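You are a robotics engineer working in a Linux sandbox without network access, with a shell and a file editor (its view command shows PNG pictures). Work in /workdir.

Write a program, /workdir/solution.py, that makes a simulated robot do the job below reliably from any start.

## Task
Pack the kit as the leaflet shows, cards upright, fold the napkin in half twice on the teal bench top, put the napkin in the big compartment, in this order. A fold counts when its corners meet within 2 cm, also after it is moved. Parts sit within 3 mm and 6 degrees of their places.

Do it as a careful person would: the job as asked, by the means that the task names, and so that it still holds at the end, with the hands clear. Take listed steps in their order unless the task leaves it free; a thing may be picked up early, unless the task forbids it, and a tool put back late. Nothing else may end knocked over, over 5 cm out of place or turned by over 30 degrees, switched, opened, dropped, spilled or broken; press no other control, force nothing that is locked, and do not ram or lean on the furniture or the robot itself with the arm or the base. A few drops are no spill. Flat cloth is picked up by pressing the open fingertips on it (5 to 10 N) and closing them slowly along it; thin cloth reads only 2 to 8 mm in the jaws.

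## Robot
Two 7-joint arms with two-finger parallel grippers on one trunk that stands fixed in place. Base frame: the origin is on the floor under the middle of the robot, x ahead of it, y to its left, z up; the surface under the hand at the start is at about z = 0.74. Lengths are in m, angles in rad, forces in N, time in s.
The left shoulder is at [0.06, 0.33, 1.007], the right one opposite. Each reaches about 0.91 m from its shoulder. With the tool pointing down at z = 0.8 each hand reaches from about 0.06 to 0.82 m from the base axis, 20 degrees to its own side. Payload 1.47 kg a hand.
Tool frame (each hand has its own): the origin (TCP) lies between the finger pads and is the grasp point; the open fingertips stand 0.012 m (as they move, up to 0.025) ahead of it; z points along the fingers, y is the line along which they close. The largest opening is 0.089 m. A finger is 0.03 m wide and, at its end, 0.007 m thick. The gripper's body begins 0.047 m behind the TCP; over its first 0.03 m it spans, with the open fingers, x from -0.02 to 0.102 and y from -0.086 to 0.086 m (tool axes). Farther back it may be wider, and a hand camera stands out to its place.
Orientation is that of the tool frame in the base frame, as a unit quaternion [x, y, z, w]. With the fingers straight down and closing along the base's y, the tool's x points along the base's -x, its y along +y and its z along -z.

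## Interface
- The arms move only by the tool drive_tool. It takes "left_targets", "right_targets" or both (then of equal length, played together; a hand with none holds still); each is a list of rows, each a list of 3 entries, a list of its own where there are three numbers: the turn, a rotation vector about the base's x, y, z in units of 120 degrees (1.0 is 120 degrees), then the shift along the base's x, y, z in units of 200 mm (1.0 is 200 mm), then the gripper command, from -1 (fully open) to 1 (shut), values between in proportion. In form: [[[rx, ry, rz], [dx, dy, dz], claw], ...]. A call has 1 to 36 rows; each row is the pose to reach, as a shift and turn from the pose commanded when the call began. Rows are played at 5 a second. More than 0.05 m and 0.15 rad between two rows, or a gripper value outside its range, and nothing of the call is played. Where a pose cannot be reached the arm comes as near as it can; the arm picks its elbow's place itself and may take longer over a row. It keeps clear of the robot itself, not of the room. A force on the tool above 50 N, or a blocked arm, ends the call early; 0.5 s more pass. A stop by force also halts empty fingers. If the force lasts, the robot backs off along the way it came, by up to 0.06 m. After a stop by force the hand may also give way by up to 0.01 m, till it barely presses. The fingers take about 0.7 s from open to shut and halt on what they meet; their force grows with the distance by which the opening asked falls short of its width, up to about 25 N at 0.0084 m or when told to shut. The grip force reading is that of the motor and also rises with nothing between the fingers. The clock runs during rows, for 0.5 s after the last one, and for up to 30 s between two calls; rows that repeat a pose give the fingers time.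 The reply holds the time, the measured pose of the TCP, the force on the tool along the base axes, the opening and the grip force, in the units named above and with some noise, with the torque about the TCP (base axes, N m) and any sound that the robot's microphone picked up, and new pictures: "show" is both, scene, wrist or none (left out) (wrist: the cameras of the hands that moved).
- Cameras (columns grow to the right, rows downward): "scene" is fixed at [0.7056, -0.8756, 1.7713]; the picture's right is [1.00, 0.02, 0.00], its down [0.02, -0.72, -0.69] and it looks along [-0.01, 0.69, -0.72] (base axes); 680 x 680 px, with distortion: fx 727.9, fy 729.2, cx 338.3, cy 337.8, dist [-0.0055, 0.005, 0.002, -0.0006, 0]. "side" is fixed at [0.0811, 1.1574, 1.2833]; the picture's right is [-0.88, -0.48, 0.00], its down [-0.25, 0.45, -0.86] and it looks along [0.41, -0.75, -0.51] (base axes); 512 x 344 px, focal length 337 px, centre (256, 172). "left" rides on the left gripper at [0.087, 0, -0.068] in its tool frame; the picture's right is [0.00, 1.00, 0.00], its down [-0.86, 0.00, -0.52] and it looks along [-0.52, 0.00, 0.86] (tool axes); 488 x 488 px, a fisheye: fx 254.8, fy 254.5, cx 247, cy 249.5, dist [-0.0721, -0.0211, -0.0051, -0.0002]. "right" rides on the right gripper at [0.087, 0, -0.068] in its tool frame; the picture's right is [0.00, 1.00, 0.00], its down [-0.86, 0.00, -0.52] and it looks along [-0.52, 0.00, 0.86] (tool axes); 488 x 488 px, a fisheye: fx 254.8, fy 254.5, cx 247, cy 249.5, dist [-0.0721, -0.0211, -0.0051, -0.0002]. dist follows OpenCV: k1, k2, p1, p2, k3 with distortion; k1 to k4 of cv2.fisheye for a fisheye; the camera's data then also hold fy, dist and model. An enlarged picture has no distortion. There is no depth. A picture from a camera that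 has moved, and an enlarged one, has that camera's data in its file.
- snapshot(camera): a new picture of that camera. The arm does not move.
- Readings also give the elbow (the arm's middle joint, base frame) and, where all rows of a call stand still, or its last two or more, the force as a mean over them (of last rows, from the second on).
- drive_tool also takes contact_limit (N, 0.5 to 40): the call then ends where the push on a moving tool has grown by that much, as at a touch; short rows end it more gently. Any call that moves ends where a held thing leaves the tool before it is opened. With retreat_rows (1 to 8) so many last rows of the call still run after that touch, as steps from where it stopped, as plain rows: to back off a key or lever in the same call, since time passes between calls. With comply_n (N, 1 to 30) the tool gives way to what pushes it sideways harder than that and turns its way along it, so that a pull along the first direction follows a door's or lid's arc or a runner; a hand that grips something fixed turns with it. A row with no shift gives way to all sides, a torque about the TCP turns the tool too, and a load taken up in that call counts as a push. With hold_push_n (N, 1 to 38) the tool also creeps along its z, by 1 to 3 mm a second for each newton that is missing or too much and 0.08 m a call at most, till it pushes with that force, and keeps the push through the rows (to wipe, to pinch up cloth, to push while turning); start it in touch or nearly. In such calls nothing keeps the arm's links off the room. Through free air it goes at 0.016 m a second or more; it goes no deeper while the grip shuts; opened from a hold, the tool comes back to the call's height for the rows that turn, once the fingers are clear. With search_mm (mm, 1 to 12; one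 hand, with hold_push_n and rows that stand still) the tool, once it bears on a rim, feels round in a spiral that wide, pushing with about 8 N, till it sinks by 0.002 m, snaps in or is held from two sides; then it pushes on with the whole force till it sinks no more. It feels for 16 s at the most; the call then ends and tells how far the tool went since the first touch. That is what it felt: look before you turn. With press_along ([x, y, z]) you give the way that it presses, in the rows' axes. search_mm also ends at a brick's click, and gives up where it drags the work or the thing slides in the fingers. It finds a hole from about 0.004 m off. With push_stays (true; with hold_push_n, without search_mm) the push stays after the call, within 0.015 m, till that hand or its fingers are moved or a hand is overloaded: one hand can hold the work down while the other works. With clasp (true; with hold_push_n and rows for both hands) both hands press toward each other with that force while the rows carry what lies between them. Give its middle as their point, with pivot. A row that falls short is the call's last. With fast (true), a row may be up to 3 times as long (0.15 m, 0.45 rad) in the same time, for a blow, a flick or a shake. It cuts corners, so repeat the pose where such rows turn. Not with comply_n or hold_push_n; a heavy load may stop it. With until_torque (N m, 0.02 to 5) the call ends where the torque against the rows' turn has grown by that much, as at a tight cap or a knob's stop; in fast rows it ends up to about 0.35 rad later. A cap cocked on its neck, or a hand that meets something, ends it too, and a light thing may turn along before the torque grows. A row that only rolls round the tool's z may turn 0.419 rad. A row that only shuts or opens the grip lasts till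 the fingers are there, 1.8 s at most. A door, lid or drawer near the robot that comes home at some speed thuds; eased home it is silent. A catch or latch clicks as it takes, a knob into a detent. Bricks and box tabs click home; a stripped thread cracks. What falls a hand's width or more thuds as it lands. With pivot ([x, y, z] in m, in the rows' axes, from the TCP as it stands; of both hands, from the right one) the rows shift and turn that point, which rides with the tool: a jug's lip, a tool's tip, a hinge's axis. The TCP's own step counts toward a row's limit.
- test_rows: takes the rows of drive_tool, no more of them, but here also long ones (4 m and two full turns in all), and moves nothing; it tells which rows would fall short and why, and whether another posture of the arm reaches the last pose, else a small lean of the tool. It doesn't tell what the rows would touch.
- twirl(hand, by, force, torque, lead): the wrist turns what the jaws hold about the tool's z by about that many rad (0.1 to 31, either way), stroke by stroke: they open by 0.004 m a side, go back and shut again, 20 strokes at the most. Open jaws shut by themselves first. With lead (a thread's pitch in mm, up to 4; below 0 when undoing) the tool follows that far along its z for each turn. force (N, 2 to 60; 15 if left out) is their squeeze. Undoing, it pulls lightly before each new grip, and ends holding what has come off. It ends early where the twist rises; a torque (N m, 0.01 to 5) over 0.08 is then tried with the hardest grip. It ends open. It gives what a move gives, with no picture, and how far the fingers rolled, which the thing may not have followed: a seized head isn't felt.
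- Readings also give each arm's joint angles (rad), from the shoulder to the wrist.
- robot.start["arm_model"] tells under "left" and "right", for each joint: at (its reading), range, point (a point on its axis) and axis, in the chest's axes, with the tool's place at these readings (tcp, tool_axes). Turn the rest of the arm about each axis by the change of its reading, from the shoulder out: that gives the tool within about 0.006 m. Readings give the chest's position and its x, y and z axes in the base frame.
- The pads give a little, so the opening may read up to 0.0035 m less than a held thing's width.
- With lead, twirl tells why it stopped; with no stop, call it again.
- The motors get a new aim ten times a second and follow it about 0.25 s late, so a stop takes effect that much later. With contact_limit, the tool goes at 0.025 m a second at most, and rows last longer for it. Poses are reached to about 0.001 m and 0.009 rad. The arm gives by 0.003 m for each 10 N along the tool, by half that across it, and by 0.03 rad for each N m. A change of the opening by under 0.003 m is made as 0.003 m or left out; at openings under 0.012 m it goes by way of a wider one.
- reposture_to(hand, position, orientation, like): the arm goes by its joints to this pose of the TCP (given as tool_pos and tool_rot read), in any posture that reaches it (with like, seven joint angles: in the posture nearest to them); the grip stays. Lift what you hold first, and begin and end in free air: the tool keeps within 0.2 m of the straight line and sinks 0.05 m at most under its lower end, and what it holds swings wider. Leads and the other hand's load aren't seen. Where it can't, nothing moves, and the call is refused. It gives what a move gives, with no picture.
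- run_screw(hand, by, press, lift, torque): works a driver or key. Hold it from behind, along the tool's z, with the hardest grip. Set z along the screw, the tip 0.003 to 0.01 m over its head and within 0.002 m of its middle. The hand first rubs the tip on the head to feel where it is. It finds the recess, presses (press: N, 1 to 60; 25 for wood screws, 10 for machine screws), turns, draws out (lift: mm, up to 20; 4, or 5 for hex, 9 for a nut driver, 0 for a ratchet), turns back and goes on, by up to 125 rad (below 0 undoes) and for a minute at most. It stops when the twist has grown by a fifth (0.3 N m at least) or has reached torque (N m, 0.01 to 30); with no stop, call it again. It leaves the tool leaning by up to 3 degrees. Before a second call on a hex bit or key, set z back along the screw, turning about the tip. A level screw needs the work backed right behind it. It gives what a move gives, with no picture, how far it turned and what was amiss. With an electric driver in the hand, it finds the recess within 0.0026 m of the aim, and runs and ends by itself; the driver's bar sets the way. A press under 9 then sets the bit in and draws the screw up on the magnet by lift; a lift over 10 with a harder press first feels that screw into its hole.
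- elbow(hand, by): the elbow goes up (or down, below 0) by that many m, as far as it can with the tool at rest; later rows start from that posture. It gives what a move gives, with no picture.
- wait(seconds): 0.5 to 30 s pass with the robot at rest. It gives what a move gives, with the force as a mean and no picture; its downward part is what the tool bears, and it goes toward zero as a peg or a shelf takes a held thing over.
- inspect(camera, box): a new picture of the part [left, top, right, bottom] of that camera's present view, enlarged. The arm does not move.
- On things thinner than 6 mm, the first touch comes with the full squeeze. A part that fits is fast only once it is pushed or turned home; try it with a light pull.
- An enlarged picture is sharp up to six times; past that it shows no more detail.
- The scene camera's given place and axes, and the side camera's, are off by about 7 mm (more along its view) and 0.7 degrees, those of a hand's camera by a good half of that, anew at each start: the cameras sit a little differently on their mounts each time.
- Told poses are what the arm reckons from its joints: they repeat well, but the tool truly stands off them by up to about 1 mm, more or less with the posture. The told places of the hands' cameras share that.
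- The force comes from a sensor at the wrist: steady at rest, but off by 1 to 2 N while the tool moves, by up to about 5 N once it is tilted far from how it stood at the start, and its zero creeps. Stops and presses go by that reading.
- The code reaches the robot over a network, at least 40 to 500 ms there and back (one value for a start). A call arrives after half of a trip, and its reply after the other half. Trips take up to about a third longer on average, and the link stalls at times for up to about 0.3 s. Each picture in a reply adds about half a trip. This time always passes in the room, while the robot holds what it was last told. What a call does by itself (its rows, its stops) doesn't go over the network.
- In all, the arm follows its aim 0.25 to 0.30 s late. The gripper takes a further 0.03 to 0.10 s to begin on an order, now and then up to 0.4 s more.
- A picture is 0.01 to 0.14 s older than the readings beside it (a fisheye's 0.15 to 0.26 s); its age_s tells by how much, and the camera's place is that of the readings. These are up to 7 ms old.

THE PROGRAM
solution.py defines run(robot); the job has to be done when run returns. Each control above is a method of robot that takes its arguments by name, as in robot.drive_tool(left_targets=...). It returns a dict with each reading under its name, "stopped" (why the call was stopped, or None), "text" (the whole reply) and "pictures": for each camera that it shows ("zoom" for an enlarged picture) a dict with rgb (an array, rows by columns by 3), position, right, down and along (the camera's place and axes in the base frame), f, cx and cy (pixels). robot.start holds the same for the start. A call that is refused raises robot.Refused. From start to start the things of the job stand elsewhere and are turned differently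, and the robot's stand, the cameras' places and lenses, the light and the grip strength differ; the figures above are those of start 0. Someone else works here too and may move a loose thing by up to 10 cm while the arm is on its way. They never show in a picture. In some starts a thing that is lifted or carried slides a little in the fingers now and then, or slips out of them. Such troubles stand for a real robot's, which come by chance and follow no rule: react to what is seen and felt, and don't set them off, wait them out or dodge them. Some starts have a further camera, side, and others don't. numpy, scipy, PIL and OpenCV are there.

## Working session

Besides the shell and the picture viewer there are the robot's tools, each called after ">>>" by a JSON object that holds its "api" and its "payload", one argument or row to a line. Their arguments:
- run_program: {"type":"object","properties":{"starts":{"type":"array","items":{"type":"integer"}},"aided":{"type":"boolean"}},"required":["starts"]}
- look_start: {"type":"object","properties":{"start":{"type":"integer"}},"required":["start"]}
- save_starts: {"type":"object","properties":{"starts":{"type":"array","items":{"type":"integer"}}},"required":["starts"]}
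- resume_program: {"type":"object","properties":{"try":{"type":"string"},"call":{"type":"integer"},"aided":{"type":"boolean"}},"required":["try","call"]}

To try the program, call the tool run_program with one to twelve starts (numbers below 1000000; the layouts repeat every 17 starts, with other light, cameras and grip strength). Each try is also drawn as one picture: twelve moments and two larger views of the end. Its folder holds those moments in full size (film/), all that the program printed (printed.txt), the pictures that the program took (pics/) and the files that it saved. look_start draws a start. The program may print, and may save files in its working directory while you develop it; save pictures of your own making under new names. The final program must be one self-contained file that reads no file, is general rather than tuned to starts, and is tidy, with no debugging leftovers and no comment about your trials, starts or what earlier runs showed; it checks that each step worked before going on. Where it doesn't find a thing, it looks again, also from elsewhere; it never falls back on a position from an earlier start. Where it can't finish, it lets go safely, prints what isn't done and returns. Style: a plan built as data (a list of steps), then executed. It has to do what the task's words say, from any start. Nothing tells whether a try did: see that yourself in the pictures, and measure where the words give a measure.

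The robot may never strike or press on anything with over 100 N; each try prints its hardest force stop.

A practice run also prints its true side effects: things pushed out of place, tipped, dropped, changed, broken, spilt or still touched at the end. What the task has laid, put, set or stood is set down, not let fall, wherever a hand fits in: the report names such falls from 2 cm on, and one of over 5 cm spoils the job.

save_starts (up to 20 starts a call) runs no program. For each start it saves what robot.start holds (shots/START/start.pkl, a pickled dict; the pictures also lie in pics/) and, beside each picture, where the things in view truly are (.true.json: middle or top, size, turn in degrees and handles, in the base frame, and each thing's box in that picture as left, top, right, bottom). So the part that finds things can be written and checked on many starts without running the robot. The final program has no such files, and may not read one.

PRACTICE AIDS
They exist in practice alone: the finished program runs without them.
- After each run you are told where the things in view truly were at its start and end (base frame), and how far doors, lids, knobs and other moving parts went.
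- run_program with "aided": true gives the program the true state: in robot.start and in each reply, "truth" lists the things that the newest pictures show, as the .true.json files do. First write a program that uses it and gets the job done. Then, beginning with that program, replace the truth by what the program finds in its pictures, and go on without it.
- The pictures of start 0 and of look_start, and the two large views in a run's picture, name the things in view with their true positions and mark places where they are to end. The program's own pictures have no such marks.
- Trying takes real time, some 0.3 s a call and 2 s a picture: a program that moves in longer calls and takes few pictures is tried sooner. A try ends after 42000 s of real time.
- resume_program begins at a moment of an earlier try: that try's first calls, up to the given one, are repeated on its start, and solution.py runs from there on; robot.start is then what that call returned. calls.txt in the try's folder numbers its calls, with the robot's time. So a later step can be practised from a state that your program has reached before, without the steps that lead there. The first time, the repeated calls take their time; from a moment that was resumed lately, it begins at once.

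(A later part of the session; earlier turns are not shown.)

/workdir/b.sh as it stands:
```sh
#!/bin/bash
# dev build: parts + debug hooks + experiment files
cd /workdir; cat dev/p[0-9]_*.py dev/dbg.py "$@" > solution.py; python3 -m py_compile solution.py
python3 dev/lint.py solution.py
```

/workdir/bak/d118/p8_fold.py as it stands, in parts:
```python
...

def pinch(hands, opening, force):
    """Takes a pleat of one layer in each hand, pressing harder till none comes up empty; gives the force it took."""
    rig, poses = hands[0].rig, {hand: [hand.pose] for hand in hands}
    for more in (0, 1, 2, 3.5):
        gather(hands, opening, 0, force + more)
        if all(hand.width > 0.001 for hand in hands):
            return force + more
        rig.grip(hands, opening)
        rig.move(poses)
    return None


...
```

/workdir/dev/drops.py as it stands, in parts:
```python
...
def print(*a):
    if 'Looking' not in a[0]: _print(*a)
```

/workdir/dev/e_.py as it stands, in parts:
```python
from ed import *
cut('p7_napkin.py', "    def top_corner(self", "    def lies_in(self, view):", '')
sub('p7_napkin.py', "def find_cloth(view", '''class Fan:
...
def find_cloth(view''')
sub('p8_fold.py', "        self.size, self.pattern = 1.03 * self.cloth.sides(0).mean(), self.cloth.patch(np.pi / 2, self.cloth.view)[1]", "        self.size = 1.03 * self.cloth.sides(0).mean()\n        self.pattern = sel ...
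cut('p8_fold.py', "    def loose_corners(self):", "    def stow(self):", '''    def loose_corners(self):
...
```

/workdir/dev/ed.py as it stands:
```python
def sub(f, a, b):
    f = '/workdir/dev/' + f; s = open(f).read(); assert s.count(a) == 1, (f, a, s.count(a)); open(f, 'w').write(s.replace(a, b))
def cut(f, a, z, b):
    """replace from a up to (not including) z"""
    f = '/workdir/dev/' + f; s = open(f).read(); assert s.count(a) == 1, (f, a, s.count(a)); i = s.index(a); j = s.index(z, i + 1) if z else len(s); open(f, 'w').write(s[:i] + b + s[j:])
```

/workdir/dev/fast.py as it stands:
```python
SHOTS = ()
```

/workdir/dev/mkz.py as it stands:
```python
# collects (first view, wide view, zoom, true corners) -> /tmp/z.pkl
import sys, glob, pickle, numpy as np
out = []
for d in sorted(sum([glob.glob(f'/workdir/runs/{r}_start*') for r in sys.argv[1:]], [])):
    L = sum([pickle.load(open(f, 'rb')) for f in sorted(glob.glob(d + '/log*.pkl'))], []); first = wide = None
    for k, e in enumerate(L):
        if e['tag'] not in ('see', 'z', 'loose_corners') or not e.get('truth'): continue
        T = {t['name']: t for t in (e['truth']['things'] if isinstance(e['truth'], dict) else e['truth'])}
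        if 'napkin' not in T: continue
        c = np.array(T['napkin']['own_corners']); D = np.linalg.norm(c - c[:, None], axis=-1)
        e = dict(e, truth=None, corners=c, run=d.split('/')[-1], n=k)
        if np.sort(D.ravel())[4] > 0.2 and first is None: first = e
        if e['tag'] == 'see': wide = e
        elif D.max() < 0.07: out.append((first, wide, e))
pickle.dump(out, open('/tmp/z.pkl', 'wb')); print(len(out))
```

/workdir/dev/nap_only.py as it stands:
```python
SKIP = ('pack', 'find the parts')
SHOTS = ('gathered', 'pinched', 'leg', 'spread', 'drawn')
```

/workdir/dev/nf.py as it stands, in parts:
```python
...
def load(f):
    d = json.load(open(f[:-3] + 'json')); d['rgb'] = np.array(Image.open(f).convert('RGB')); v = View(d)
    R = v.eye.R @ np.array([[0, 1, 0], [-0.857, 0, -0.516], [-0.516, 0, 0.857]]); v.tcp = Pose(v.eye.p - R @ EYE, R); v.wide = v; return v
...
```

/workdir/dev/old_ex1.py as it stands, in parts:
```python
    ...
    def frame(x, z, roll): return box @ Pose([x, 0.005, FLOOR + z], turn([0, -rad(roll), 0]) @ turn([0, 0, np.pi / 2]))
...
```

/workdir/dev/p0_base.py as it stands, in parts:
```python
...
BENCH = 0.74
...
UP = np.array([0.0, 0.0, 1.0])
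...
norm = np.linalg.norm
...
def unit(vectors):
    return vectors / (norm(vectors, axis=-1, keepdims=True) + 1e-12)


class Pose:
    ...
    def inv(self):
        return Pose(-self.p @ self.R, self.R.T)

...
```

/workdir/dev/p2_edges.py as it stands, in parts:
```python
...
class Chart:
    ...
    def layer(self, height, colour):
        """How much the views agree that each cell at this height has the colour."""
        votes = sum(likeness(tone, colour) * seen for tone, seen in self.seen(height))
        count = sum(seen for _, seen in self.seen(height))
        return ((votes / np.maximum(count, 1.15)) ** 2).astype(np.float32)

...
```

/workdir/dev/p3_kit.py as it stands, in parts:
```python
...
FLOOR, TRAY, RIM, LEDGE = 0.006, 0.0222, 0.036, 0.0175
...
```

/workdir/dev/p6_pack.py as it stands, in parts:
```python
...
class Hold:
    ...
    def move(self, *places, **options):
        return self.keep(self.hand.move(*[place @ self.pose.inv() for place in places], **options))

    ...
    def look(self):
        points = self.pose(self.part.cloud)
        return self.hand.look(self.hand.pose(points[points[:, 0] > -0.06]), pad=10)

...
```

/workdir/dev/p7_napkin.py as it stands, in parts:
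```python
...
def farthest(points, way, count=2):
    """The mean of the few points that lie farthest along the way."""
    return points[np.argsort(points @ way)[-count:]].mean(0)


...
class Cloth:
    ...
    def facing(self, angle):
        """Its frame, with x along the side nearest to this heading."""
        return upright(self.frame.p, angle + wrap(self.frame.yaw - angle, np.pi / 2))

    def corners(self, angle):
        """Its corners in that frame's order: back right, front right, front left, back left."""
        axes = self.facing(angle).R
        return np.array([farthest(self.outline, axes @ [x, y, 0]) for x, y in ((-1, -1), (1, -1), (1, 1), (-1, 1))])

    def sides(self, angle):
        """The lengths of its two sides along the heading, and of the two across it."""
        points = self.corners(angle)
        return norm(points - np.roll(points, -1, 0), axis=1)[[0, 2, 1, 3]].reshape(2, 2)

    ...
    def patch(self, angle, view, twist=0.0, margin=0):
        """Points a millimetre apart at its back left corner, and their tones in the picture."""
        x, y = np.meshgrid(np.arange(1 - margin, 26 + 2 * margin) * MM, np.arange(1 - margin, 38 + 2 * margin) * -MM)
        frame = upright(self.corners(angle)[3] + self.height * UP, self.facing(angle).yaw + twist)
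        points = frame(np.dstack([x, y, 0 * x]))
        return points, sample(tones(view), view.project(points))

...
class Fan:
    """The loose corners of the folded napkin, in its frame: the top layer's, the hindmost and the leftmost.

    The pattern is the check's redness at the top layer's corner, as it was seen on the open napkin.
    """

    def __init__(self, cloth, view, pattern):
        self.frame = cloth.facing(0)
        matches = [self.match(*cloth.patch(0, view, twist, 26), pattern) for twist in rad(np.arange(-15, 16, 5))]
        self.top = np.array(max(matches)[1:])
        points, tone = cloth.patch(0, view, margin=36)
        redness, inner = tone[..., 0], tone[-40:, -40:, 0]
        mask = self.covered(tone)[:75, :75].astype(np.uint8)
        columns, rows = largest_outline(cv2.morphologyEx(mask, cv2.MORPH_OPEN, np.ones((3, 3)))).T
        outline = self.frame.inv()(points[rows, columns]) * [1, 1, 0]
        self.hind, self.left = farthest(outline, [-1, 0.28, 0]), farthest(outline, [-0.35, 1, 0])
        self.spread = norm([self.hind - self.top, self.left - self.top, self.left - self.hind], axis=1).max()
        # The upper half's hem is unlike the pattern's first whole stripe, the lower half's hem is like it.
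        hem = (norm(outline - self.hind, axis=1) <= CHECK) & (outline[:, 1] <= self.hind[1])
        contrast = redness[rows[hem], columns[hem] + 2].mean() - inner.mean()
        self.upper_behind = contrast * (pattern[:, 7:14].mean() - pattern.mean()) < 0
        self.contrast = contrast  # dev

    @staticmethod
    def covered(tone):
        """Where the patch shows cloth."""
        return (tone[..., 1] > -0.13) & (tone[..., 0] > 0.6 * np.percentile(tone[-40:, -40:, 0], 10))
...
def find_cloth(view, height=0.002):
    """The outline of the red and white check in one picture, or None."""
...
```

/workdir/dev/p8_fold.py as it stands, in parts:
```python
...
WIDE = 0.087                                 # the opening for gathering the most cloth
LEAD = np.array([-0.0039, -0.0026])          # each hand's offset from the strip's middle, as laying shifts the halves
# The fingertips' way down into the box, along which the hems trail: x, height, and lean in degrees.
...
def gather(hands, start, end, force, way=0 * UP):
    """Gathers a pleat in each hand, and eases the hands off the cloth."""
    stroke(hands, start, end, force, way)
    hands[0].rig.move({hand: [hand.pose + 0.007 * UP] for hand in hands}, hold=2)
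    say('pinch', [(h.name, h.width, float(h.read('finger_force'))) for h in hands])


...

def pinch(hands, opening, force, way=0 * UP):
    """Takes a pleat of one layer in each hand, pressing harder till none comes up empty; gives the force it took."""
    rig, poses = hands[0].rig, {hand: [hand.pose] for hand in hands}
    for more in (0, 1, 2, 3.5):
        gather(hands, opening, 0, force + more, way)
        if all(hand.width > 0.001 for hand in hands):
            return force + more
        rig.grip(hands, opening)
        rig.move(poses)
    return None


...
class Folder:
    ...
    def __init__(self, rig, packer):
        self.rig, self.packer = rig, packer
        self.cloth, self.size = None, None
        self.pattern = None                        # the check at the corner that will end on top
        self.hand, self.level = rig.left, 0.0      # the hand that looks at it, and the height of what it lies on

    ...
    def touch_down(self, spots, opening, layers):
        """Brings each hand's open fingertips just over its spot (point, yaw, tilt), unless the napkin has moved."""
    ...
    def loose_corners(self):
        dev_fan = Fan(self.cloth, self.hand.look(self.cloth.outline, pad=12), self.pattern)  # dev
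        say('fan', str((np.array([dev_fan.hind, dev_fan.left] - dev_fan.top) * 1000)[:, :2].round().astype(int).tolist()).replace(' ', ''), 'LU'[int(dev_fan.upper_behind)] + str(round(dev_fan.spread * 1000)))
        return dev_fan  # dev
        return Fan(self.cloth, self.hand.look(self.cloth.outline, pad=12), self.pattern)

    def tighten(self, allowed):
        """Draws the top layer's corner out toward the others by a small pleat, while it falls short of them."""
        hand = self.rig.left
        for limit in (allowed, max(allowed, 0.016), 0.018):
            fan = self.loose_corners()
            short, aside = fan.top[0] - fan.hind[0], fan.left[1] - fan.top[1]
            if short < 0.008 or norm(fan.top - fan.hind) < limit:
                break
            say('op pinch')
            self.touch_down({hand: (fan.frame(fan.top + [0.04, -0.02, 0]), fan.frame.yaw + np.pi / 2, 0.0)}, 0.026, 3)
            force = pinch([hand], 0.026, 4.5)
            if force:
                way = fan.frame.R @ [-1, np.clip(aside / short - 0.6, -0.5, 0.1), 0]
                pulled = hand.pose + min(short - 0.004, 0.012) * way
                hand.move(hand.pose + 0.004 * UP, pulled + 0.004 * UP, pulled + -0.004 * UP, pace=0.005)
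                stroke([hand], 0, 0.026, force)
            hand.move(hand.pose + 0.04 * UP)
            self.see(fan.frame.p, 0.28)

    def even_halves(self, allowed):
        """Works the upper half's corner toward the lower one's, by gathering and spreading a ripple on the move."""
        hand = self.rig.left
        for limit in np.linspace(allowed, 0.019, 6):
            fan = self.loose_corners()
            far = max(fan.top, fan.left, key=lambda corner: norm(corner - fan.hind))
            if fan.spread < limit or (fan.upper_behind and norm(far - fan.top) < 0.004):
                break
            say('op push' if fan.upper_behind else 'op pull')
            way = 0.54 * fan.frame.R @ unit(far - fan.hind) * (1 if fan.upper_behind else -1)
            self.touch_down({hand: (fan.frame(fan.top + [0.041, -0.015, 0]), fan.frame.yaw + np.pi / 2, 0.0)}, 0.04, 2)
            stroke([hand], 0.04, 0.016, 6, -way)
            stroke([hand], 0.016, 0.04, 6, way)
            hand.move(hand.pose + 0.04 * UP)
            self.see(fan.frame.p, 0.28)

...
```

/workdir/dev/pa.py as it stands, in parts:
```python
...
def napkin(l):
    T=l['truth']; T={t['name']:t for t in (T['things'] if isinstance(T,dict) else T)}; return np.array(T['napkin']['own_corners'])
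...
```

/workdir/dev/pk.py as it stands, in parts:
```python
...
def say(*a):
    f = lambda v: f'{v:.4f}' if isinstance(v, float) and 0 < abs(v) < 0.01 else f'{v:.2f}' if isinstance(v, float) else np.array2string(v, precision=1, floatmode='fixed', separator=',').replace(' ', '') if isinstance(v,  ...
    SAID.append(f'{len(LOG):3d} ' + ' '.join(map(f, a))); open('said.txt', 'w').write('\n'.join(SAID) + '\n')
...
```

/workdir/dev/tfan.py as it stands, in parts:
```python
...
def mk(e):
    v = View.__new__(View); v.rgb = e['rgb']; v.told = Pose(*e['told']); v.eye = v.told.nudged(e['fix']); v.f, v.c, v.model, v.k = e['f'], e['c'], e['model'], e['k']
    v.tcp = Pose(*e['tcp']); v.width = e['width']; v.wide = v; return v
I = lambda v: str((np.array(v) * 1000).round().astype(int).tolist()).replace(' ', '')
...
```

```bash
cd /workdir; python3 - <<'E'
import glob,re,numpy as np,pickle
nums=lambda s:[float(x) for x in re.findall(r'-?\d+\.?\d*',s)]
first=True
for r in ('116','117','118','120'):
  for d in sorted(glob.glob(f'runs/{r}_start*')):
    L=[l[4:].strip() for l in open(d+'/said.txt')]
    k=[i for i,l in enumerate(L) if l.startswith('== fold the napkin again')][0]; L=L[k:]
    h=nums([l for l in L if l.startswith('HANG')][0])[4:8]
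    G=sum([pickle.load(open(f,'rb')) for f in sorted(glob.glob(d+'/log*.pkl'))],[])
    G=[e for e in G if e['tag']=='pinch_middle' and e.get('truth')]
    if first: print(G[0].keys()); first=False
    o=[]
    for e in G[-2:]:
        T={t['name']:t for t in (e['truth']['things'] if isinstance(e['truth'],dict) else e['truth'])}
        c=np.array(T['napkin']['own_corners'])[[1,2,3,0]]; p,R=e['tcp'] if isinstance(e['tcp'],(tuple,list)) else (e['tcp'].p,e['tcp'].R)
        o.append(abs((c-p)@R[:,1]*1000).round().astype(int).tolist())
    print(d[5:].replace('_start',':'),*o,np.array(h,int).tolist(),sep='')
E
```

```text
dict_keys(['rgb', 'tag', 'hand', 'told', 'tcp', 'f', 'c', 'model', 'k', 'width', 'fix', 'truth', 'joints', 'meas', 'clock'])
116:137[92, 103, 118, 123][77, 89, 102, 104][76, 95, 107, 104]
116:138[105, 113, 103, 107][82, 95, 83, 82][75, 97, 89, 87]
116:139[104, 113, 107, 108][90, 100, 90, 91][87, 104, 93, 94]
116:140[109, 117, 106, 112][83, 94, 83, 85][85, 101, 88, 89]
116:141[107, 114, 107, 109][86, 99, 77, 79][87, 101, 89, 88]
116:142[93, 103, 119, 120][62, 76, 99, 100][62, 84, 103, 102]
116:143[103, 114, 130, 132][84, 98, 116, 117][77, 98, 117, 117]
116:144[86, 95, 111, 112][62, 77, 83, 83][59, 79, 88, 88]
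117:145[85, 99, 113, 114][89, 101, 114, 114][94, 108, 118, 118]
117:146[67, 81, 102, 103][79, 92, 98, 99][81, 99, 114, 113]
117:147[99, 112, 108, 111][87, 99, 94, 96][90, 115, 98, 97]
117:148[74, 85, 102, 104][84, 94, 99, 101][87, 101, 111, 109]
117:149[91, 105, 114, 115][91, 107, 116, 117][98, 113, 121, 121]
117:150[67, 82, 101, 102][65, 81, 100, 102][68, 88, 103, 104]
117:151[74, 89, 74, 75][68, 84, 73, 73][63, 84, 85, 88]
117:152[77, 92, 102, 103][76, 92, 104, 104][77, 100, 106, 106]
118:120[93, 98, 107, 111][92, 98, 108, 112][58, 78, 88, 88]
118:138[114, 117, 122, 127][98, 100, 109, 113][74, 83, 86, 86]
118:141[112, 120, 126, 129][97, 105, 109, 112][72, 89, 97, 97]
118:142[96, 100, 106, 110][98, 102, 105, 109][80, 87, 85, 87]
118:143[91, 99, 106, 110][95, 103, 102, 106][68, 87, 88, 87]
118:146[102, 104, 113, 114][104, 106, 111, 113][91, 93, 95, 92]
118:147[96, 102, 109, 113][97, 103, 108, 113][72, 87, 91, 90]
118:152[93, 100, 107, 112][93, 100, 107, 112][82, 93, 93, 93]
120:137[107, 114, 109, 111][108, 116, 108, 110][83, 98, 88, 88]
120:138[104, 117, 104, 106][102, 114, 107, 109][76, 94, 91, 90]
120:139[103, 114, 109, 109][106, 117, 105, 105][92, 108, 91, 92]
120:140[106, 119, 104, 107][105, 118, 106, 108][97, 110, 90, 89]
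120:141[105, 115, 101, 103][107, 116, 100, 102][82, 98, 86, 88]
120:142[105, 118, 105, 108][103, 116, 107, 110][93, 105, 93, 89]
120:143[103, 115, 107, 109][106, 117, 105, 107][94, 112, 91, 88]
120:144[102, 111, 101, 104][103, 112, 100, 103][83, 99, 85, 86]
120:155[107, 118, 109, 112][107, 118, 109, 112][83, 100, 91, 92]
```

```bash
cd /workdir/dev; python3 mkz.py 115 117 118 120; cat > tz6.py <<'E'
from tfan import *
Z=pickle.load(open('/tmp/z.pkl','rb')); E=[]; cache={}; last=None
for first,wide,e in Z:
    c=e['corners'][[1,2,3,0]]; level = FLOOR * (c[:, 2].min() > BENCH + 0.004)
    if last is not None and abs(last-c).max()<.0005: continue
    last=c
    if e['run'] not in cache: cache[e['run']]=find_cloth(mk(first)).sides(0); k=0
    k+=1
    cl=find_cloth(mk(wide), level+0.002); f=cl.facing(0); t=f.inv()(c)[:,:2]; q=f.inv()(cl.corners(0))[:,:2]; o=f.inv()(cl.outline)[:,:2]
    r=farthest(o,np.array([-.3,-1]))
    E.append([level>0,k,cache[e['run']].mean(),*t.ravel(),*q.ravel(),*r])
np.save('/tmp/e6.npy',np.array(E))
E
python3 tz6.py; python3 - <<'E'
import numpy as np
np.set_printoptions(precision=1,suppress=True,linewidth=150)
E=np.load('/tmp/e6.npy'); t=E[:,3:11].reshape(-1,4,2)*1000; q=E[:,11:19].reshape(-1,4,2)*1000; r=E[:,19:]*1000; S=E[:,2]*1000
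low=t[:,1:,1].min(1)
for l in (0,1):
    m=E[:,0]==l
    for n,v in (('q0',q[:,0,1]),('r',r[:,1])):
        for wn,w in (('size',S/2),('front',q[:,2,1]-q[:,1,1])):
            d=(low-v-w)[m]; print(l,m.sum(),n,wn,np.percentile(d,[5,25,50,75,95]))
print(np.percentile(S,[0,50,100]))
E
```

```text
255
0 108 q0 size [-14.3  -8.6  -3.    0.    2.6]
0 108 q0 front [-23.2 -17.2  -8.7  -4.9  -0.6]
0 108 r size [-10.3  -2.3   0.5   1.8   3.9]
0 108 r front [-20.6 -10.5  -6.2  -3.2   1. ]
1 112 q0 size [-11.9  -5.4  -2.9  -0.1   3.3]
1 112 q0 front [-14.2  -8.5  -4.8   0.9   6.7]
1 112 r size [-8.8 -3.9 -1.1  1.4  3.8]
1 112 r front [-10.8  -6.3  -3.4   2.    7.5]
[301.1 305.8 313.2]
```

```bash
cd /workdir/dev; python3 - <<'E'
from ed import *
f='p8_fold.py'
sub(f,'def pinch(hands, opening, force, way=0 * UP):','def pinch(hands, opening, force):')
sub(f,'gather(hands, opening, 0, force + more, way)','gather(hands, opening, 0, force + more)')
sub(f,'LEAD = np.array([-0.0039, -0.0026])','LEAD = np.array([-0.0051, -0.0032])')
sub(f,'''        dev_fan = Fan(self.cloth, self.hand.look(self.cloth.outline, pad=12), self.pattern)  # dev''','''        dev_fan = Fan(self.cloth, self.hand.look(self.cloth.outline, pad=12), self.pattern, 0.485 * self.size)  # dev''')
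sub(f,'''        return Fan(self.cloth, self.hand.look(self.cloth.outline, pad=12), self.pattern)''','''        return Fan(self.cloth, self.hand.look(self.cloth.outline, pad=12), self.pattern, 0.485 * self.size)''')
sub(f,'''            if short < 0.008 or norm(fan.top - fan.hind) < limit:''','''            if short < 0.008 or norm(fan.top - fan.hind) < max(limit, min(fan.spread - 0.003, 0.018)):''')
cut(f,'''    def even_halves(self, allowed):''','''            self.touch_down({hand: (fan.frame(fan.top + [0.041''','''    def even_halves(self, allowed):
        """Works the upper half's corner out toward the lower one's, by gathering and spreading a ripple on the move."""
        hand = self.rig.left
        for limit in np.linspace(allowed, 0.019, 6):
            fan = self.loose_corners()
            if fan.spread < limit or fan.upper_behind:
                break
            say('op pull')
            way = 0.54 * fan.frame.R @ unit(max(fan.hind - fan.top, fan.hind - fan.left, key=norm))
''')
f='p7_napkin.py'
sub(f,'''    The pattern is the check's redness at the top layer's corner, as it was seen on the open napkin.
''','''    The pattern is the check's redness at the top layer's corner, as it was seen on the open napkin;
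    the width is that of each layer.
''')
sub(f,'def __init__(self, cloth, view, pattern):','def __init__(self, cloth, view, pattern, width):')
sub(f,'[:75, :75]','[:90, :75]')
sub(f,'''        self.spread = norm([self.hind - self.top, self.left - self.top, self.left - self.hind], axis=1).max()
''','')
sub(f,'''        self.contrast = contrast  # dev
''','''        self.contrast = contrast  # dev
        # A corner that is hidden under the others shows by how far the hem reaches at its other end.
        self.hind[1] = min(self.hind[1], farthest(self.frame.inv()(cloth.outline), [-0.3, -1, 0])[1] + width)
        self.spread = norm([self.hind - self.top, self.left - self.top, self.left - self.hind], axis=1).max()
''')
E
grep -n "def even_halves" -A18 p8_fold.py
cat > tz7.py <<'E'
from tfan import *
Z=pickle.load(open('/tmp/z.pkl','rb')); E=[]; cache={}; last=None
for first,wide,e in Z:
    c=e['corners'][[1,2,3,0]]; level = FLOOR * (c[:, 2].min() > BENCH + 0.004)
    if last is not None and abs(last-c).max()<.0005: continue
    last=c
    if e['run'] not in cache: v=mk(first); o=find_cloth(v); cache[e['run']]=o.patch(np.pi/2, v)[1][...,0], o.sides(0).mean()*1.03*.485
    w=mk(wide); z=mk(e); z.wide=w; cl=find_cloth(w, level+0.002); f=cl.facing(0); t=f.inv()(c)[:,:2]; F=Fan(cl,z,*cache[e['run']])
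    a,b=F.spread, norm(c-c[:,None],axis=-1).max(); lead=t[2:,0].min()-t[:2,0].min(); E.append([a,b,lead,F.upper_behind])
    if (a-b>0.004 and a>.015) or (b-a>.004 and b>.019) or (abs(lead)>.005 and F.upper_behind!=(lead>0)):
        print(e['run'].replace('_start',':'),e['n'],int(level>0),I(t-t[0])[7:],I(np.array([F.top,F.hind,F.left])[:,:2]-t[0]),I([a,b]),'LU'[int(F.upper_behind)])
E=np.array(E); print(len(E),np.percentile((E[:,0]-E[:,1])*1000,[5,25,50,75,95]).round(1))
E
python3 tz7.py
```

```text
286:    def even_halves(self, allowed):
287-        """Works the upper half's corner out toward the lower one's, by gathering and spreading a ripple on the move."""
288-        hand = self.rig.left
289-        for limit in np.linspace(allowed, 0.019, 6):
290-            fan = self.loose_corners()
291-            if fan.spread < limit or fan.upper_behind:
292-                break
293-            say('op pull')
294-            way = 0.54 * fan.frame.R @ unit(max(fan.hind - fan.top, fan.hind - fan.left, key=norm))
295-            self.touch_down({hand: (fan.frame(fan.top + [0.041, -0.015, 0]), fan.frame.yaw + np.pi / 2, 0.0)}, 0.04, 2)
296-            stroke([hand], 0.04, 0.016, 6, -way)
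297-            stroke([hand], 0.016, 0.04, 6, way)
298-            hand.move(hand.pose + 0.04 * UP)
299-            self.see(fan.frame.p, 0.28)
300-
301-    def stow(self):
302-        """Lifts the napkin by a tall pleat, stands that in the box, and spreads it."""
303-        self.confirm(0, (0.5, 0.5))
304-        rig, box = self.rig, self.packer.box
115:137 40 1 [6,2],[-8,-11],[-7,-7]] [[2,0],[-7,-12],[1,1]] [15,19] L
115:137 46 1 [22,8],[6,-2],[8,1]] [[1,0],[1,-1],[12,4]] [12,23] U
115:137 55 1 [22,9],[9,-3],[10,1]] [[1,-1],[-1,-2],[11,4]] [13,24] U
115:137 58 1 [24,9],[11,-2],[12,2]] [[1,0],[0,-1],[13,5]] [14,25] U
115:137 67 1 [27,8],[12,-2],[13,2]] [[3,0],[1,-3],[3,0]] [4,28] U
115:143 55 1 [-9,0],[-3,-1],[-1,1]] [[1,1],[-11,-1],[-10,1]] [12,10] L
117:146 49 1 [-12,-3],[-11,-11],[7,-1]] [[0,-1],[-11,-4],[-11,-3]] [11,21] U
117:146 53 1 [-6,-1],[-3,-9],[15,1]] [[-1,0],[-6,-3],[-1,0]] [6,21] U
117:152 60 1 [-11,-5],[-10,-16],[11,-1]] [[1,0],[-11,-6],[1,0]] [13,26] U
117:152 64 1 [-5,-3],[-2,-13],[17,0]] [[1,0],[-5,-4],[1,-1]] [7,23] U
120:139 43 0 [-15,-13],[6,6],[9,10]] [[0,0],[-14,-18],[12,10]] [38,33] U
120:140 35 0 [-2,-33],[-4,4],[-2,8]] [[-3,7],[-5,3],[-2,8]] [6,41] L
120:140 39 0 [1,-49],[-3,-22],[-2,-15]] [[26,2],[0,-18],[1,0]] [33,49] U
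120:140 43 0 [2,-49],[3,-26],[5,-18]] [[3,2],[0,-21],[1,0]] [24,49] U
120:143 33 0 [-9,2],[17,27],[20,31]] [[1,-10],[-10,-2],[20,30]] [45,40] U
120:143 37 0 [-25,-23],[-2,1],[1,5]] [[25,4],[-26,-25],[1,5]] [59,38] U
120:144 32 0 [-10,-8],[4,5],[5,5]] [[-1,-1],[-11,-11],[10,7]] [27,20] U
120:144 36 0 [-7,-6],[7,5],[8,4]] [[-2,0],[-8,-10],[11,7]] [25,19] U
120:155 38 0 [-10,-6],[4,-6],[6,-2]] [[16,-3],[-9,-9],[4,1]] [26,16] U
120:155 42 0 [-9,-4],[5,-5],[7,-1]] [[15,-2],[-9,-6],[5,3]] [24,16] U
120:155 46 0 [4,6],[19,4],[20,8]] [[0,-1],[1,-1],[6,4]] [8,22] U
220 [-10.5  -0.9   1.    2.2   4. ]
```

```bash
cd /workdir; ./b.sh dev/pk.py dev/full.py dev/nap_only.py dev/fast.py; mkdir -p bak/d121; cp dev/p[0-9]_*.py bak/d121/
```

```text
arity 1800 self.covered(tone)
arity 1822 self.covered(tone)
```

>>> {"api": "run_program", "payload": {
  "starts": [153,154,155,145,148,149,150,151],
  "aided": true
}}

```text
start 153: the program ran to its end; ended at 387 s after 244 calls; force stops 0; side effects: none; picture: runs/121_start153/film.png
truly, at the start (base frame, m): gift box middle [0.646, 0.064, 0.758], turned -89.0 degrees; dill seed jar middle [0.852, -0.324, 0.773], turned 113.0 degrees; mustard seed jar middle [0.646, -0.213, 0.773], turned -30.0 degrees; chilli flake jar middle [0.744, -0.319, 0.773], turned -59.0 degrees; peppercorn jar middle [0.513, -0.295, 0.773], turned 111.0 degrees; garlic bulb middle [0.748, -0.182, 0.766], turned 120.0 degrees; salt pot middle [0.579, -0.267, 0.769], turned -10.0 degrees; vinegar bottle middle [0.74, -0.253, 0.793], turned 151.0 degrees; wooden tamper middle [0.379, -0.115, 0.785], turned -33.0 degrees; box divider middle [0.63, -0.123, 0.767], turned 0.0 degrees; gift card middle [0.8, -0.122, 0.773],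 turned 0.0 degrees; kit price ticket middle [0.899, -0.119, 0.769], turned -76.0 degrees; napkin middle [0.617, 0.405, 0.742], its own corners [[0.417, 0.49, 0.741], [0.532, 0.207, 0.741], [0.819, 0.317, 0.741], [0.699, 0.609, 0.741]], 93% lying open; teal bench top top [0.663, 0.19, 0.74], turned -90.0 degrees; big compartment top [0.59, 0.063, 0.746], turned -89.0 degrees; cup tread middle [0.538, -0.71, 0.746], turned -90.0 degrees
truly, at the end (base frame, m): gift box middle [0.646, 0.064, 0.758], turned -89.0 degrees; dill seed jar middle [0.852, -0.324, 0.773], turned 113.0 degrees; mustard seed jar middle [0.646, -0.213, 0.773], turned -30.0 degrees; chilli flake jar middle [0.744, -0.319, 0.773], turned -59.0 degrees; peppercorn jar middle [0.513, -0.295, 0.773], turned 111.0 degrees; garlic bulb middle [0.748, -0.182, 0.766], turned 120.0 degrees; salt pot middle [0.579, -0.267, 0.769], turned -10.0 degrees; vinegar bottle middle [0.74, -0.253, 0.793], turned 151.0 degrees; wooden tamper middle [0.379, -0.115, 0.785], turned -33.0 degrees; box divider middle [0.63, -0.123, 0.767], turned 0.0 degrees; gift card middle [0.8, -0.122, 0.773], turned 0.0 degrees; kit price ticket middle [0.899, -0.119, 0.769], turned -76.0 degrees; napkin middle [0.584, 0.064, 0.753], its own corners [[0.507, 0.138, 0.747], [0.503, 0.13, 0.749], [0.506, 0.132, 0.749], [0.506, 0.134, 0.747]], 24% lying open; teal bench top top [0.663, 0.19, 0.74], turned -90.0 degrees; big compartment top [0.59, 0.063, 0.746], turned -89.0 degrees; cup tread middle [0.538, -0.71, 0.746], turned -90.0 degrees

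start 154: the program ran to its end; ended at 366 s after 220 calls; force stops 0; side effects: none; picture: runs/121_start154/film.png
truly, at the start (base frame, m): gift box middle [0.61, -0.001, 0.758], turned -91.0 degrees; dill seed jar middle [0.83, -0.345, 0.773], turned 126.0 degrees; mustard seed jar middle [0.333, -0.166, 0.773], turned 85.0 degrees; chilli flake jar middle [0.607, -0.228, 0.773], turned -103.0 degrees; peppercorn jar middle [0.505, -0.236, 0.773], turned 97.0 degrees; garlic bulb middle [0.425, -0.362, 0.766], turned -34.0 degrees; salt pot middle [0.545, -0.326, 0.769], turned -143.0 degrees; vinegar bottle middle [0.655, -0.311, 0.793], turned 87.0 degrees; wooden tamper middle [0.759, -0.345, 0.785], turned -44.0 degrees; box divider middle [0.639, -0.154, 0.767], turned 0.0 degrees; gift card middle [0.809, -0.154, 0.773], turned 0.0 degrees; kit price ticket middle [0.71, -0.23, 0.769], turned -117.0 degrees; napkin middle [0.607, 0.375, 0.742], its own corners [[0.41, 0.469, 0.741], [0.513, 0.181, 0.741], [0.805, 0.278, 0.741], [0.699, 0.575, 0.741]], 92% lying open; teal bench top top [0.613, 0.14, 0.74], turned -90.0 degrees; big compartment top [0.554, -0.001, 0.746], turned -91.0 degrees; short ticket block middle [0.71, -0.23, 0.748], turned -117.0 degrees
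truly, at the end (base frame, m): gift box middle [0.61, -0.001, 0.758], turned -91.0 degrees; dill seed jar middle [0.83, -0.345, 0.773], turned 126.0 degrees; mustard seed jar middle [0.333, -0.166, 0.773], turned 85.0 degrees; chilli flake jar middle [0.607, -0.228, 0.773], turned -103.0 degrees; peppercorn jar middle [0.505, -0.236, 0.773], turned 97.0 degrees; garlic bulb middle [0.425, -0.362, 0.766], turned -34.0 degrees; salt pot middle [0.545, -0.326, 0.769], turned -143.0 degrees; vinegar bottle middle [0.655, -0.311, 0.793], turned 87.0 degrees; wooden tamper middle [0.759, -0.345, 0.785], turned -44.0 degrees; box divider middle [0.639, -0.154, 0.767], turned 0.0 degrees; gift card middle [0.809, -0.154, 0.773], turned 0.0 degrees; kit price ticket middle [0.71, -0.23, 0.769], turned -117.0 degrees; napkin middle [0.545, 0.006, 0.751], its own corners [[0.472, 0.083, 0.747], [0.475, 0.079, 0.749], [0.468, 0.077, 0.749], [0.47, 0.079, 0.747]], 23% lying open; teal bench top top [0.613, 0.14, 0.74], turned -90.0 degrees; big compartment top [0.554, -0.001, 0.746], turned -91.0 degrees; cup tread middle [0.488, -0.76, 0.746], turned -90.0 degrees

start 155: the program ran to its end; ended at 376 s after 235 calls; force stops 0; side effects: none; picture: runs/121_start155/film.png
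truly, at the start (base frame, m): gift box middle [0.568, 0.052, 0.758], turned -92.0 degrees; dill seed jar middle [0.302, -0.126, 0.773], turned 165.0 degrees; mustard seed jar middle [0.623, -0.242, 0.773], turned 55.0 degrees; chilli flake jar middle [0.612, -0.331, 0.773], turned 174.0 degrees; peppercorn jar middle [0.555, -0.254, 0.773], turned 91.0 degrees; garlic bulb middle [0.38, -0.127, 0.766], turned 72.0 degrees; salt pot middle [0.54, -0.164, 0.769], turned -179.0 degrees; vinegar bottle middle [0.884, -0.172, 0.793], turned -49.0 degrees; wooden tamper middle [0.701, -0.195, 0.785], turned 160.0 degrees; box divider middle [0.595, -0.109, 0.767], turned -1.0 degrees; gift card middle [0.765, -0.112, 0.773], turned -1.0 degrees; kit price ticket middle [0.794, -0.246, 0.769], turned -89.0 degrees; napkin middle [0.586, 0.447, 0.742], its own corners [[0.391, 0.543, 0.741], [0.49, 0.254, 0.741], [0.783, 0.348, 0.741], [0.68, 0.645, 0.741]], 93% lying open; teal bench top top [0.613, 0.19, 0.74], turned -90.0 degrees; big compartment top [0.512, 0.054, 0.746], turned -92.0 degrees; cup tread middle [0.488, -0.71, 0.746], turned -90.0 degrees
truly, at the end (base frame, m): gift box middle [0.568, 0.052, 0.758], turned -92.0 degrees; dill seed jar middle [0.302, -0.126, 0.773], turned 165.0 degrees; mustard seed jar middle [0.623, -0.242, 0.773], turned 55.0 degrees; chilli flake jar middle [0.612, -0.331, 0.773], turned 174.0 degrees; peppercorn jar middle [0.555, -0.254, 0.773], turned 91.0 degrees; garlic bulb middle [0.38, -0.127, 0.766], turned 72.0 degrees; salt pot middle [0.54, -0.164, 0.769], turned -179.0 degrees; vinegar bottle middle [0.884, -0.172, 0.793], turned -49.0 degrees; wooden tamper middle [0.701, -0.195, 0.785], turned 160.0 degrees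; box divider middle [0.595, -0.109, 0.767], turned -1.0 degrees; gift card middle [0.765, -0.112, 0.773], turned -1.0 degrees; kit price ticket middle [0.794, -0.246, 0.769], turned -89.0 degrees; napkin middle [0.508, 0.055, 0.749], its own corners [[0.442, 0.136, 0.747], [0.449, 0.139, 0.749], [0.451, 0.143, 0.748], [0.441, 0.136, 0.747]], 24% lying open; teal bench top top [0.613, 0.19, 0.74], turned -90.0 degrees; big compartment top [0.512, 0.054, 0.746], turned -92.0 degrees; cup tread middle [0.488, -0.71, 0.746], turned -90.0 degrees

start 145: the program ran to its end; ended at 432 s after 247 calls; force stops 0; side effects: none; picture: runs/121_start145/film.png
truly, at the start (base frame, m): gift box middle [0.628, -0.052, 0.758], turned -91.0 degrees; dill seed jar middle [0.62, -0.397, 0.773], turned 153.0 degrees; mustard seed jar middle [0.483, -0.329, 0.773], turned -65.0 degrees; chilli flake jar middle [0.695, -0.274, 0.773], turned 47.0 degrees; peppercorn jar middle [0.513, -0.44, 0.773], turned -20.0 degrees; garlic bulb middle [0.69, -0.454, 0.766], turned 136.0 degrees; salt pot middle [0.575, -0.311, 0.769], turned 104.0 degrees; vinegar bottle middle [0.815, -0.398, 0.793], turned 61.0 degrees; wooden tamper middle [0.672, -0.348, 0.785], turned 90.0 degrees; box divider middle [0.573, -0.215, 0.767], turned 0.0 degrees; gift card middle [0.743, -0.214, 0.773], turned 0.0 degrees; kit price ticket middle [0.861, -0.306, 0.769], turned -97.0 degrees; napkin middle [0.583, 0.301, 0.742], its own corners [[0.415, 0.439, 0.741], [0.446, 0.134, 0.741], [0.752, 0.159, 0.741], [0.72, 0.473, 0.741]], 92% lying open; teal bench top top [0.613, 0.09, 0.74], turned -90.0 degrees; big compartment top [0.572, -0.052, 0.746], turned -91.0 degrees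; cup tread middle [0.488, -0.81, 0.746], turned -90.0 degrees
truly, at the end (base frame, m): gift box middle [0.628, -0.052, 0.758], turned -91.0 degrees; dill seed jar middle [0.62, -0.397, 0.773], turned 153.0 degrees; mustard seed jar middle [0.483, -0.329, 0.773], turned -65.0 degrees; chilli flake jar middle [0.695, -0.274, 0.773], turned 47.0 degrees; peppercorn jar middle [0.513, -0.44, 0.773], turned -20.0 degrees; garlic bulb middle [0.69, -0.454, 0.766], turned 136.0 degrees; salt pot middle [0.575, -0.311, 0.769], turned 104.0 degrees; vinegar bottle middle [0.815, -0.398, 0.793], turned 61.0 degrees; wooden tamper middle [0.672, -0.348, 0.785], turned 90.0 degrees; box divider middle [0.573, -0.215, 0.767], turned 0.0 degrees; gift card middle [0.743, -0.214, 0.773], turned 0.0 degrees; kit price ticket middle [0.861, -0.306, 0.769], turned -97.0 degrees; napkin middle [0.566, -0.046, 0.751], its own corners [[0.489, 0.023, 0.747], [0.485, 0.018, 0.749], [0.487, 0.02, 0.748], [0.487, 0.019, 0.747]], 23% lying open; teal bench top top [0.613, 0.09, 0.74], turned -90.0 degrees; big compartment top [0.572, -0.052, 0.746], turned -91.0 degrees; cup tread middle [0.488, -0.81, 0.746], turned -90.0 degrees

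start 148: the program ran to its end; ended at 354 s after 220 calls; force stops 0; side effects: none; picture: runs/121_start148/film.png
truly, at the start (base frame, m): gift box middle [0.631, -0.054, 0.758], turned -89.0 degrees; dill seed jar middle [0.807, -0.435, 0.773], turned -137.0 degrees; mustard seed jar middle [0.908, -0.223, 0.773], turned 74.0 degrees; chilli flake jar middle [0.334, -0.267, 0.773], turned 25.0 degrees; peppercorn jar middle [0.466, -0.315, 0.773], turned -101.0 degrees; garlic bulb middle [0.705, -0.31, 0.766], turned 104.0 degrees; salt pot middle [0.536, -0.286, 0.769], turned 152.0 degrees; vinegar bottle middle [0.376, -0.092, 0.793], turned -84.0 degrees; wooden tamper middle [0.669, -0.374, 0.785], turned 114.0 degrees; box divider middle [0.573, -0.215, 0.767], turned 0.0 degrees; gift card middle [0.743, -0.214, 0.773], turned 0.0 degrees; kit price ticket middle [0.845, -0.301, 0.769], turned -64.0 degrees; napkin middle [0.639, 0.336, 0.742], its own corners [[0.456, 0.455, 0.741], [0.521, 0.155, 0.741], [0.823, 0.214, 0.741], [0.756, 0.522, 0.741]], 92% lying open; teal bench top top [0.613, 0.09, 0.74], turned -90.0 degrees; big compartment top [0.575, -0.054, 0.746], turned -89.0 degrees; cup tread middle [0.488, -0.81, 0.746], turned -90.0 degrees
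truly, at the end (base frame, m): gift box middle [0.631, -0.054, 0.758], turned -89.0 degrees; dill seed jar middle [0.807, -0.435, 0.773], turned -137.0 degrees; mustard seed jar middle [0.908, -0.223, 0.773], turned 74.0 degrees; chilli flake jar middle [0.334, -0.267, 0.773], turned 25.0 degrees; peppercorn jar middle [0.466, -0.315, 0.773], turned -101.0 degrees; garlic bulb middle [0.705, -0.31, 0.766], turned 104.0 degrees; salt pot middle [0.536, -0.286, 0.769], turned 152.0 degrees; vinegar bottle middle [0.376, -0.092, 0.793], turned -84.0 degrees; wooden tamper middle [0.669, -0.374, 0.785], turned 114.0 degrees; box divider middle [0.573, -0.215, 0.767], turned 0.0 degrees; gift card middle [0.743, -0.214, 0.773], turned 0.0 degrees; kit price ticket middle [0.845, -0.301, 0.769], turned -64.0 degrees; napkin middle [0.568, -0.049, 0.752], its own corners [[0.502, 0.03, 0.747], [0.504, 0.024, 0.749], [0.498, 0.021, 0.749], [0.502, 0.027, 0.748]], 23% lying open; teal bench top top [0.613, 0.09, 0.74], turned -90.0 degrees; big compartment top [0.575, -0.054, 0.746], turned -89.0 degrees; cup tread middle [0.488, -0.81, 0.746], turned -90.0 degrees

start 149: the program ran to its end; ended at 377 s after 233 calls; force stops 0; side effects: none; picture: runs/121_start149/film.png
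truly, at the start (base frame, m): gift box middle [0.539, -0.045, 0.758], turned -94.0 degrees; dill seed jar middle [0.846, -0.418, 0.773], turned -64.0 degrees; mustard seed jar middle [0.859, -0.278, 0.773], turned 66.0 degrees; chilli flake jar middle [0.42, -0.447, 0.773], turned 81.0 degrees; peppercorn jar middle [0.653, -0.426, 0.773], turned 119.0 degrees; garlic bulb middle [0.432, -0.336, 0.766], turned 50.0 degrees; salt pot middle [0.341, -0.279, 0.769], turned -44.0 degrees; vinegar bottle middle [0.591, -0.415, 0.793], turned -179.0 degrees; wooden tamper middle [0.747, -0.411, 0.785], turned 158.0 degrees; box divider middle [0.546, -0.238, 0.767], turned 6.0 degrees; gift card middle [0.715, -0.22, 0.773], turned 6.0 degrees; kit price ticket middle [0.669, -0.351, 0.769], turned -52.0 degrees; napkin middle [0.547, 0.282, 0.742], its own corners [[0.361, 0.395, 0.741], [0.434, 0.098, 0.741], [0.734, 0.166, 0.741], [0.658, 0.471, 0.741]], 92% lying open; teal bench top top [0.613, 0.09, 0.74], turned -90.0 degrees; big compartment top [0.483, -0.041, 0.746], turned -94.0 degrees; cup tread middle [0.488, -0.81, 0.746], turned -90.0 degrees
truly, at the end (base frame, m): gift box middle [0.539, -0.045, 0.758], turned -94.0 degrees; dill seed jar middle [0.846, -0.418, 0.773], turned -64.0 degrees; mustard seed jar middle [0.859, -0.278, 0.773], turned 66.0 degrees; chilli flake jar middle [0.42, -0.447, 0.773], turned 81.0 degrees; peppercorn jar middle [0.653, -0.426, 0.773], turned 119.0 degrees; garlic bulb middle [0.432, -0.336, 0.766], turned 50.0 degrees; salt pot middle [0.341, -0.279, 0.769], turned -44.0 degrees; vinegar bottle middle [0.591, -0.415, 0.793], turned -179.0 degrees; wooden tamper middle [0.747, -0.411, 0.785], turned 158.0 degrees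; box divider middle [0.546, -0.238, 0.767], turned 6.0 degrees; gift card middle [0.715, -0.22, 0.773], turned 6.0 degrees; kit price ticket middle [0.669, -0.351, 0.769], turned -52.0 degrees; napkin middle [0.479, -0.039, 0.751], its own corners [[0.414, 0.047, 0.747], [0.418, 0.041, 0.75], [0.412, 0.042, 0.749], [0.413, 0.043, 0.747]], 24% lying open; teal bench top top [0.613, 0.09, 0.74], turned -90.0 degrees; big compartment top [0.483, -0.041, 0.746], turned -94.0 degrees; cup tread middle [0.488, -0.81, 0.746], turned -90.0 degrees

start 150: the program ran to its end; ended at 384 s after 244 calls; force stops 0; side effects: none; picture: runs/121_start150/film.png
truly, at the start (base frame, m): gift box middle [0.596, -0.058, 0.758], turned -92.0 degrees; dill seed jar middle [0.568, -0.393, 0.773], turned 87.0 degrees; mustard seed jar middle [0.349, -0.262, 0.773], turned 153.0 degrees; chilli flake jar middle [0.718, -0.356, 0.773], turned -125.0 degrees; peppercorn jar middle [0.459, -0.272, 0.773], turned 100.0 degrees; garlic bulb middle [0.634, -0.376, 0.766], turned -5.0 degrees; salt pot middle [0.63, -0.299, 0.769], turned -148.0 degrees; vinegar bottle middle [0.804, -0.395, 0.793], turned -172.0 degrees; wooden tamper middle [0.383, -0.347, 0.785], turned -41.0 degrees; box divider middle [0.573, -0.215, 0.767], turned 0.0 degrees; gift card middle [0.743, -0.214, 0.773], turned 0.0 degrees; kit price ticket middle [0.859, -0.208, 0.769], turned -95.0 degrees; napkin middle [0.635, 0.311, 0.742], its own corners [[0.459, 0.44, 0.741], [0.507, 0.137, 0.741], [0.812, 0.179, 0.741], [0.762, 0.49, 0.741]], 93% lying open; teal bench top top [0.613, 0.09, 0.74], turned -90.0 degrees; big compartment top [0.54, -0.056, 0.746], turned -92.0 degrees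; cup tread middle [0.488, -0.81, 0.746], turned -90.0 degrees
truly, at the end (base frame, m): gift box middle [0.596, -0.058, 0.758], turned -92.0 degrees; dill seed jar middle [0.568, -0.393, 0.773], turned 87.0 degrees; mustard seed jar middle [0.349, -0.262, 0.773], turned 153.0 degrees; chilli flake jar middle [0.718, -0.356, 0.773], turned -125.0 degrees; peppercorn jar middle [0.459, -0.272, 0.773], turned 100.0 degrees; garlic bulb middle [0.634, -0.376, 0.766], turned -5.0 degrees; salt pot middle [0.63, -0.299, 0.769], turned -148.0 degrees; vinegar bottle middle [0.804, -0.395, 0.793], turned -172.0 degrees; wooden tamper middle [0.383, -0.347, 0.785], turned -41.0 degrees; box divider middle [0.573, -0.215, 0.767], turned 0.0 degrees; gift card middle [0.743, -0.214, 0.773], turned 0.0 degrees; kit price ticket middle [0.859, -0.208, 0.769], turned -95.0 degrees; napkin middle [0.526, -0.052, 0.752], its own corners [[0.461, 0.025, 0.747], [0.463, 0.032, 0.749], [0.462, 0.034, 0.748], [0.46, 0.024, 0.747]], 24% lying open; teal bench top top [0.613, 0.09, 0.74], turned -90.0 degrees; big compartment top [0.54, -0.056, 0.746], turned -92.0 degrees; cup tread middle [0.488, -0.81, 0.746], turned -90.0 degrees

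start 151: the program ran to its end; ended at 392 s after 249 calls; force stops 0; side effects: none; picture: runs/121_start151/film.png
truly, at the start (base frame, m): gift box middle [0.616, -0.059, 0.758], turned -90.0 degrees; dill seed jar middle [0.904, -0.138, 0.773], turned -79.0 degrees; mustard seed jar middle [0.374, -0.208, 0.773], turned -154.0 degrees; chilli flake jar middle [0.464, -0.326, 0.773], turned -51.0 degrees; peppercorn jar middle [0.669, -0.356, 0.773], turned 107.0 degrees; garlic bulb middle [0.55, -0.31, 0.766], turned -27.0 degrees; salt pot middle [0.635, -0.285, 0.769], turned 35.0 degrees; vinegar bottle middle [0.533, -0.427, 0.793], turned -173.0 degrees; wooden tamper middle [0.32, -0.292, 0.785], turned 84.0 degrees; box divider middle [0.544, -0.213, 0.767], turned -1.0 degrees; gift card middle [0.714, -0.215, 0.773], turned -1.0 degrees; kit price ticket middle [0.731, -0.381, 0.769], turned -96.0 degrees; napkin middle [0.559, 0.305, 0.742], its own corners [[0.377, 0.425, 0.741], [0.44, 0.125, 0.741], [0.742, 0.182, 0.741], [0.677, 0.49, 0.741]], 93% lying open; teal bench top top [0.613, 0.09, 0.74], turned -90.0 degrees; big compartment top [0.56, -0.058, 0.746], turned -90.0 degrees; divider rack middle [0.599, -0.213, 0.748], turned -1.0 degrees
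truly, at the end (base frame, m): gift box middle [0.616, -0.059, 0.758], turned -90.0 degrees; dill seed jar middle [0.904, -0.138, 0.773], turned -79.0 degrees; mustard seed jar middle [0.374, -0.208, 0.773], turned -154.0 degrees; chilli flake jar middle [0.464, -0.326, 0.773], turned -51.0 degrees; peppercorn jar middle [0.669, -0.356, 0.773], turned 107.0 degrees; garlic bulb middle [0.55, -0.31, 0.766], turned -27.0 degrees; salt pot middle [0.635, -0.285, 0.769], turned 35.0 degrees; vinegar bottle middle [0.533, -0.427, 0.793], turned -173.0 degrees; wooden tamper middle [0.32, -0.292, 0.785], turned 84.0 degrees; box divider middle [0.544, -0.213, 0.767], turned -1.0 degrees; gift card middle [0.714, -0.215, 0.773], turned -1.0 degrees; kit price ticket middle [0.731, -0.381, 0.769], turned -96.0 degrees; napkin middle [0.549, -0.051, 0.752], its own corners [[0.492, 0.027, 0.747], [0.485, 0.031, 0.749], [0.475, 0.028, 0.747], [0.49, 0.025, 0.747]], 22% lying open; teal bench top top [0.613, 0.09, 0.74], turned -90.0 degrees; big compartment top [0.56, -0.058, 0.746], turned -90.0 degrees; cup tread middle [0.488, -0.81, 0.746], turned -90.0 degrees
```

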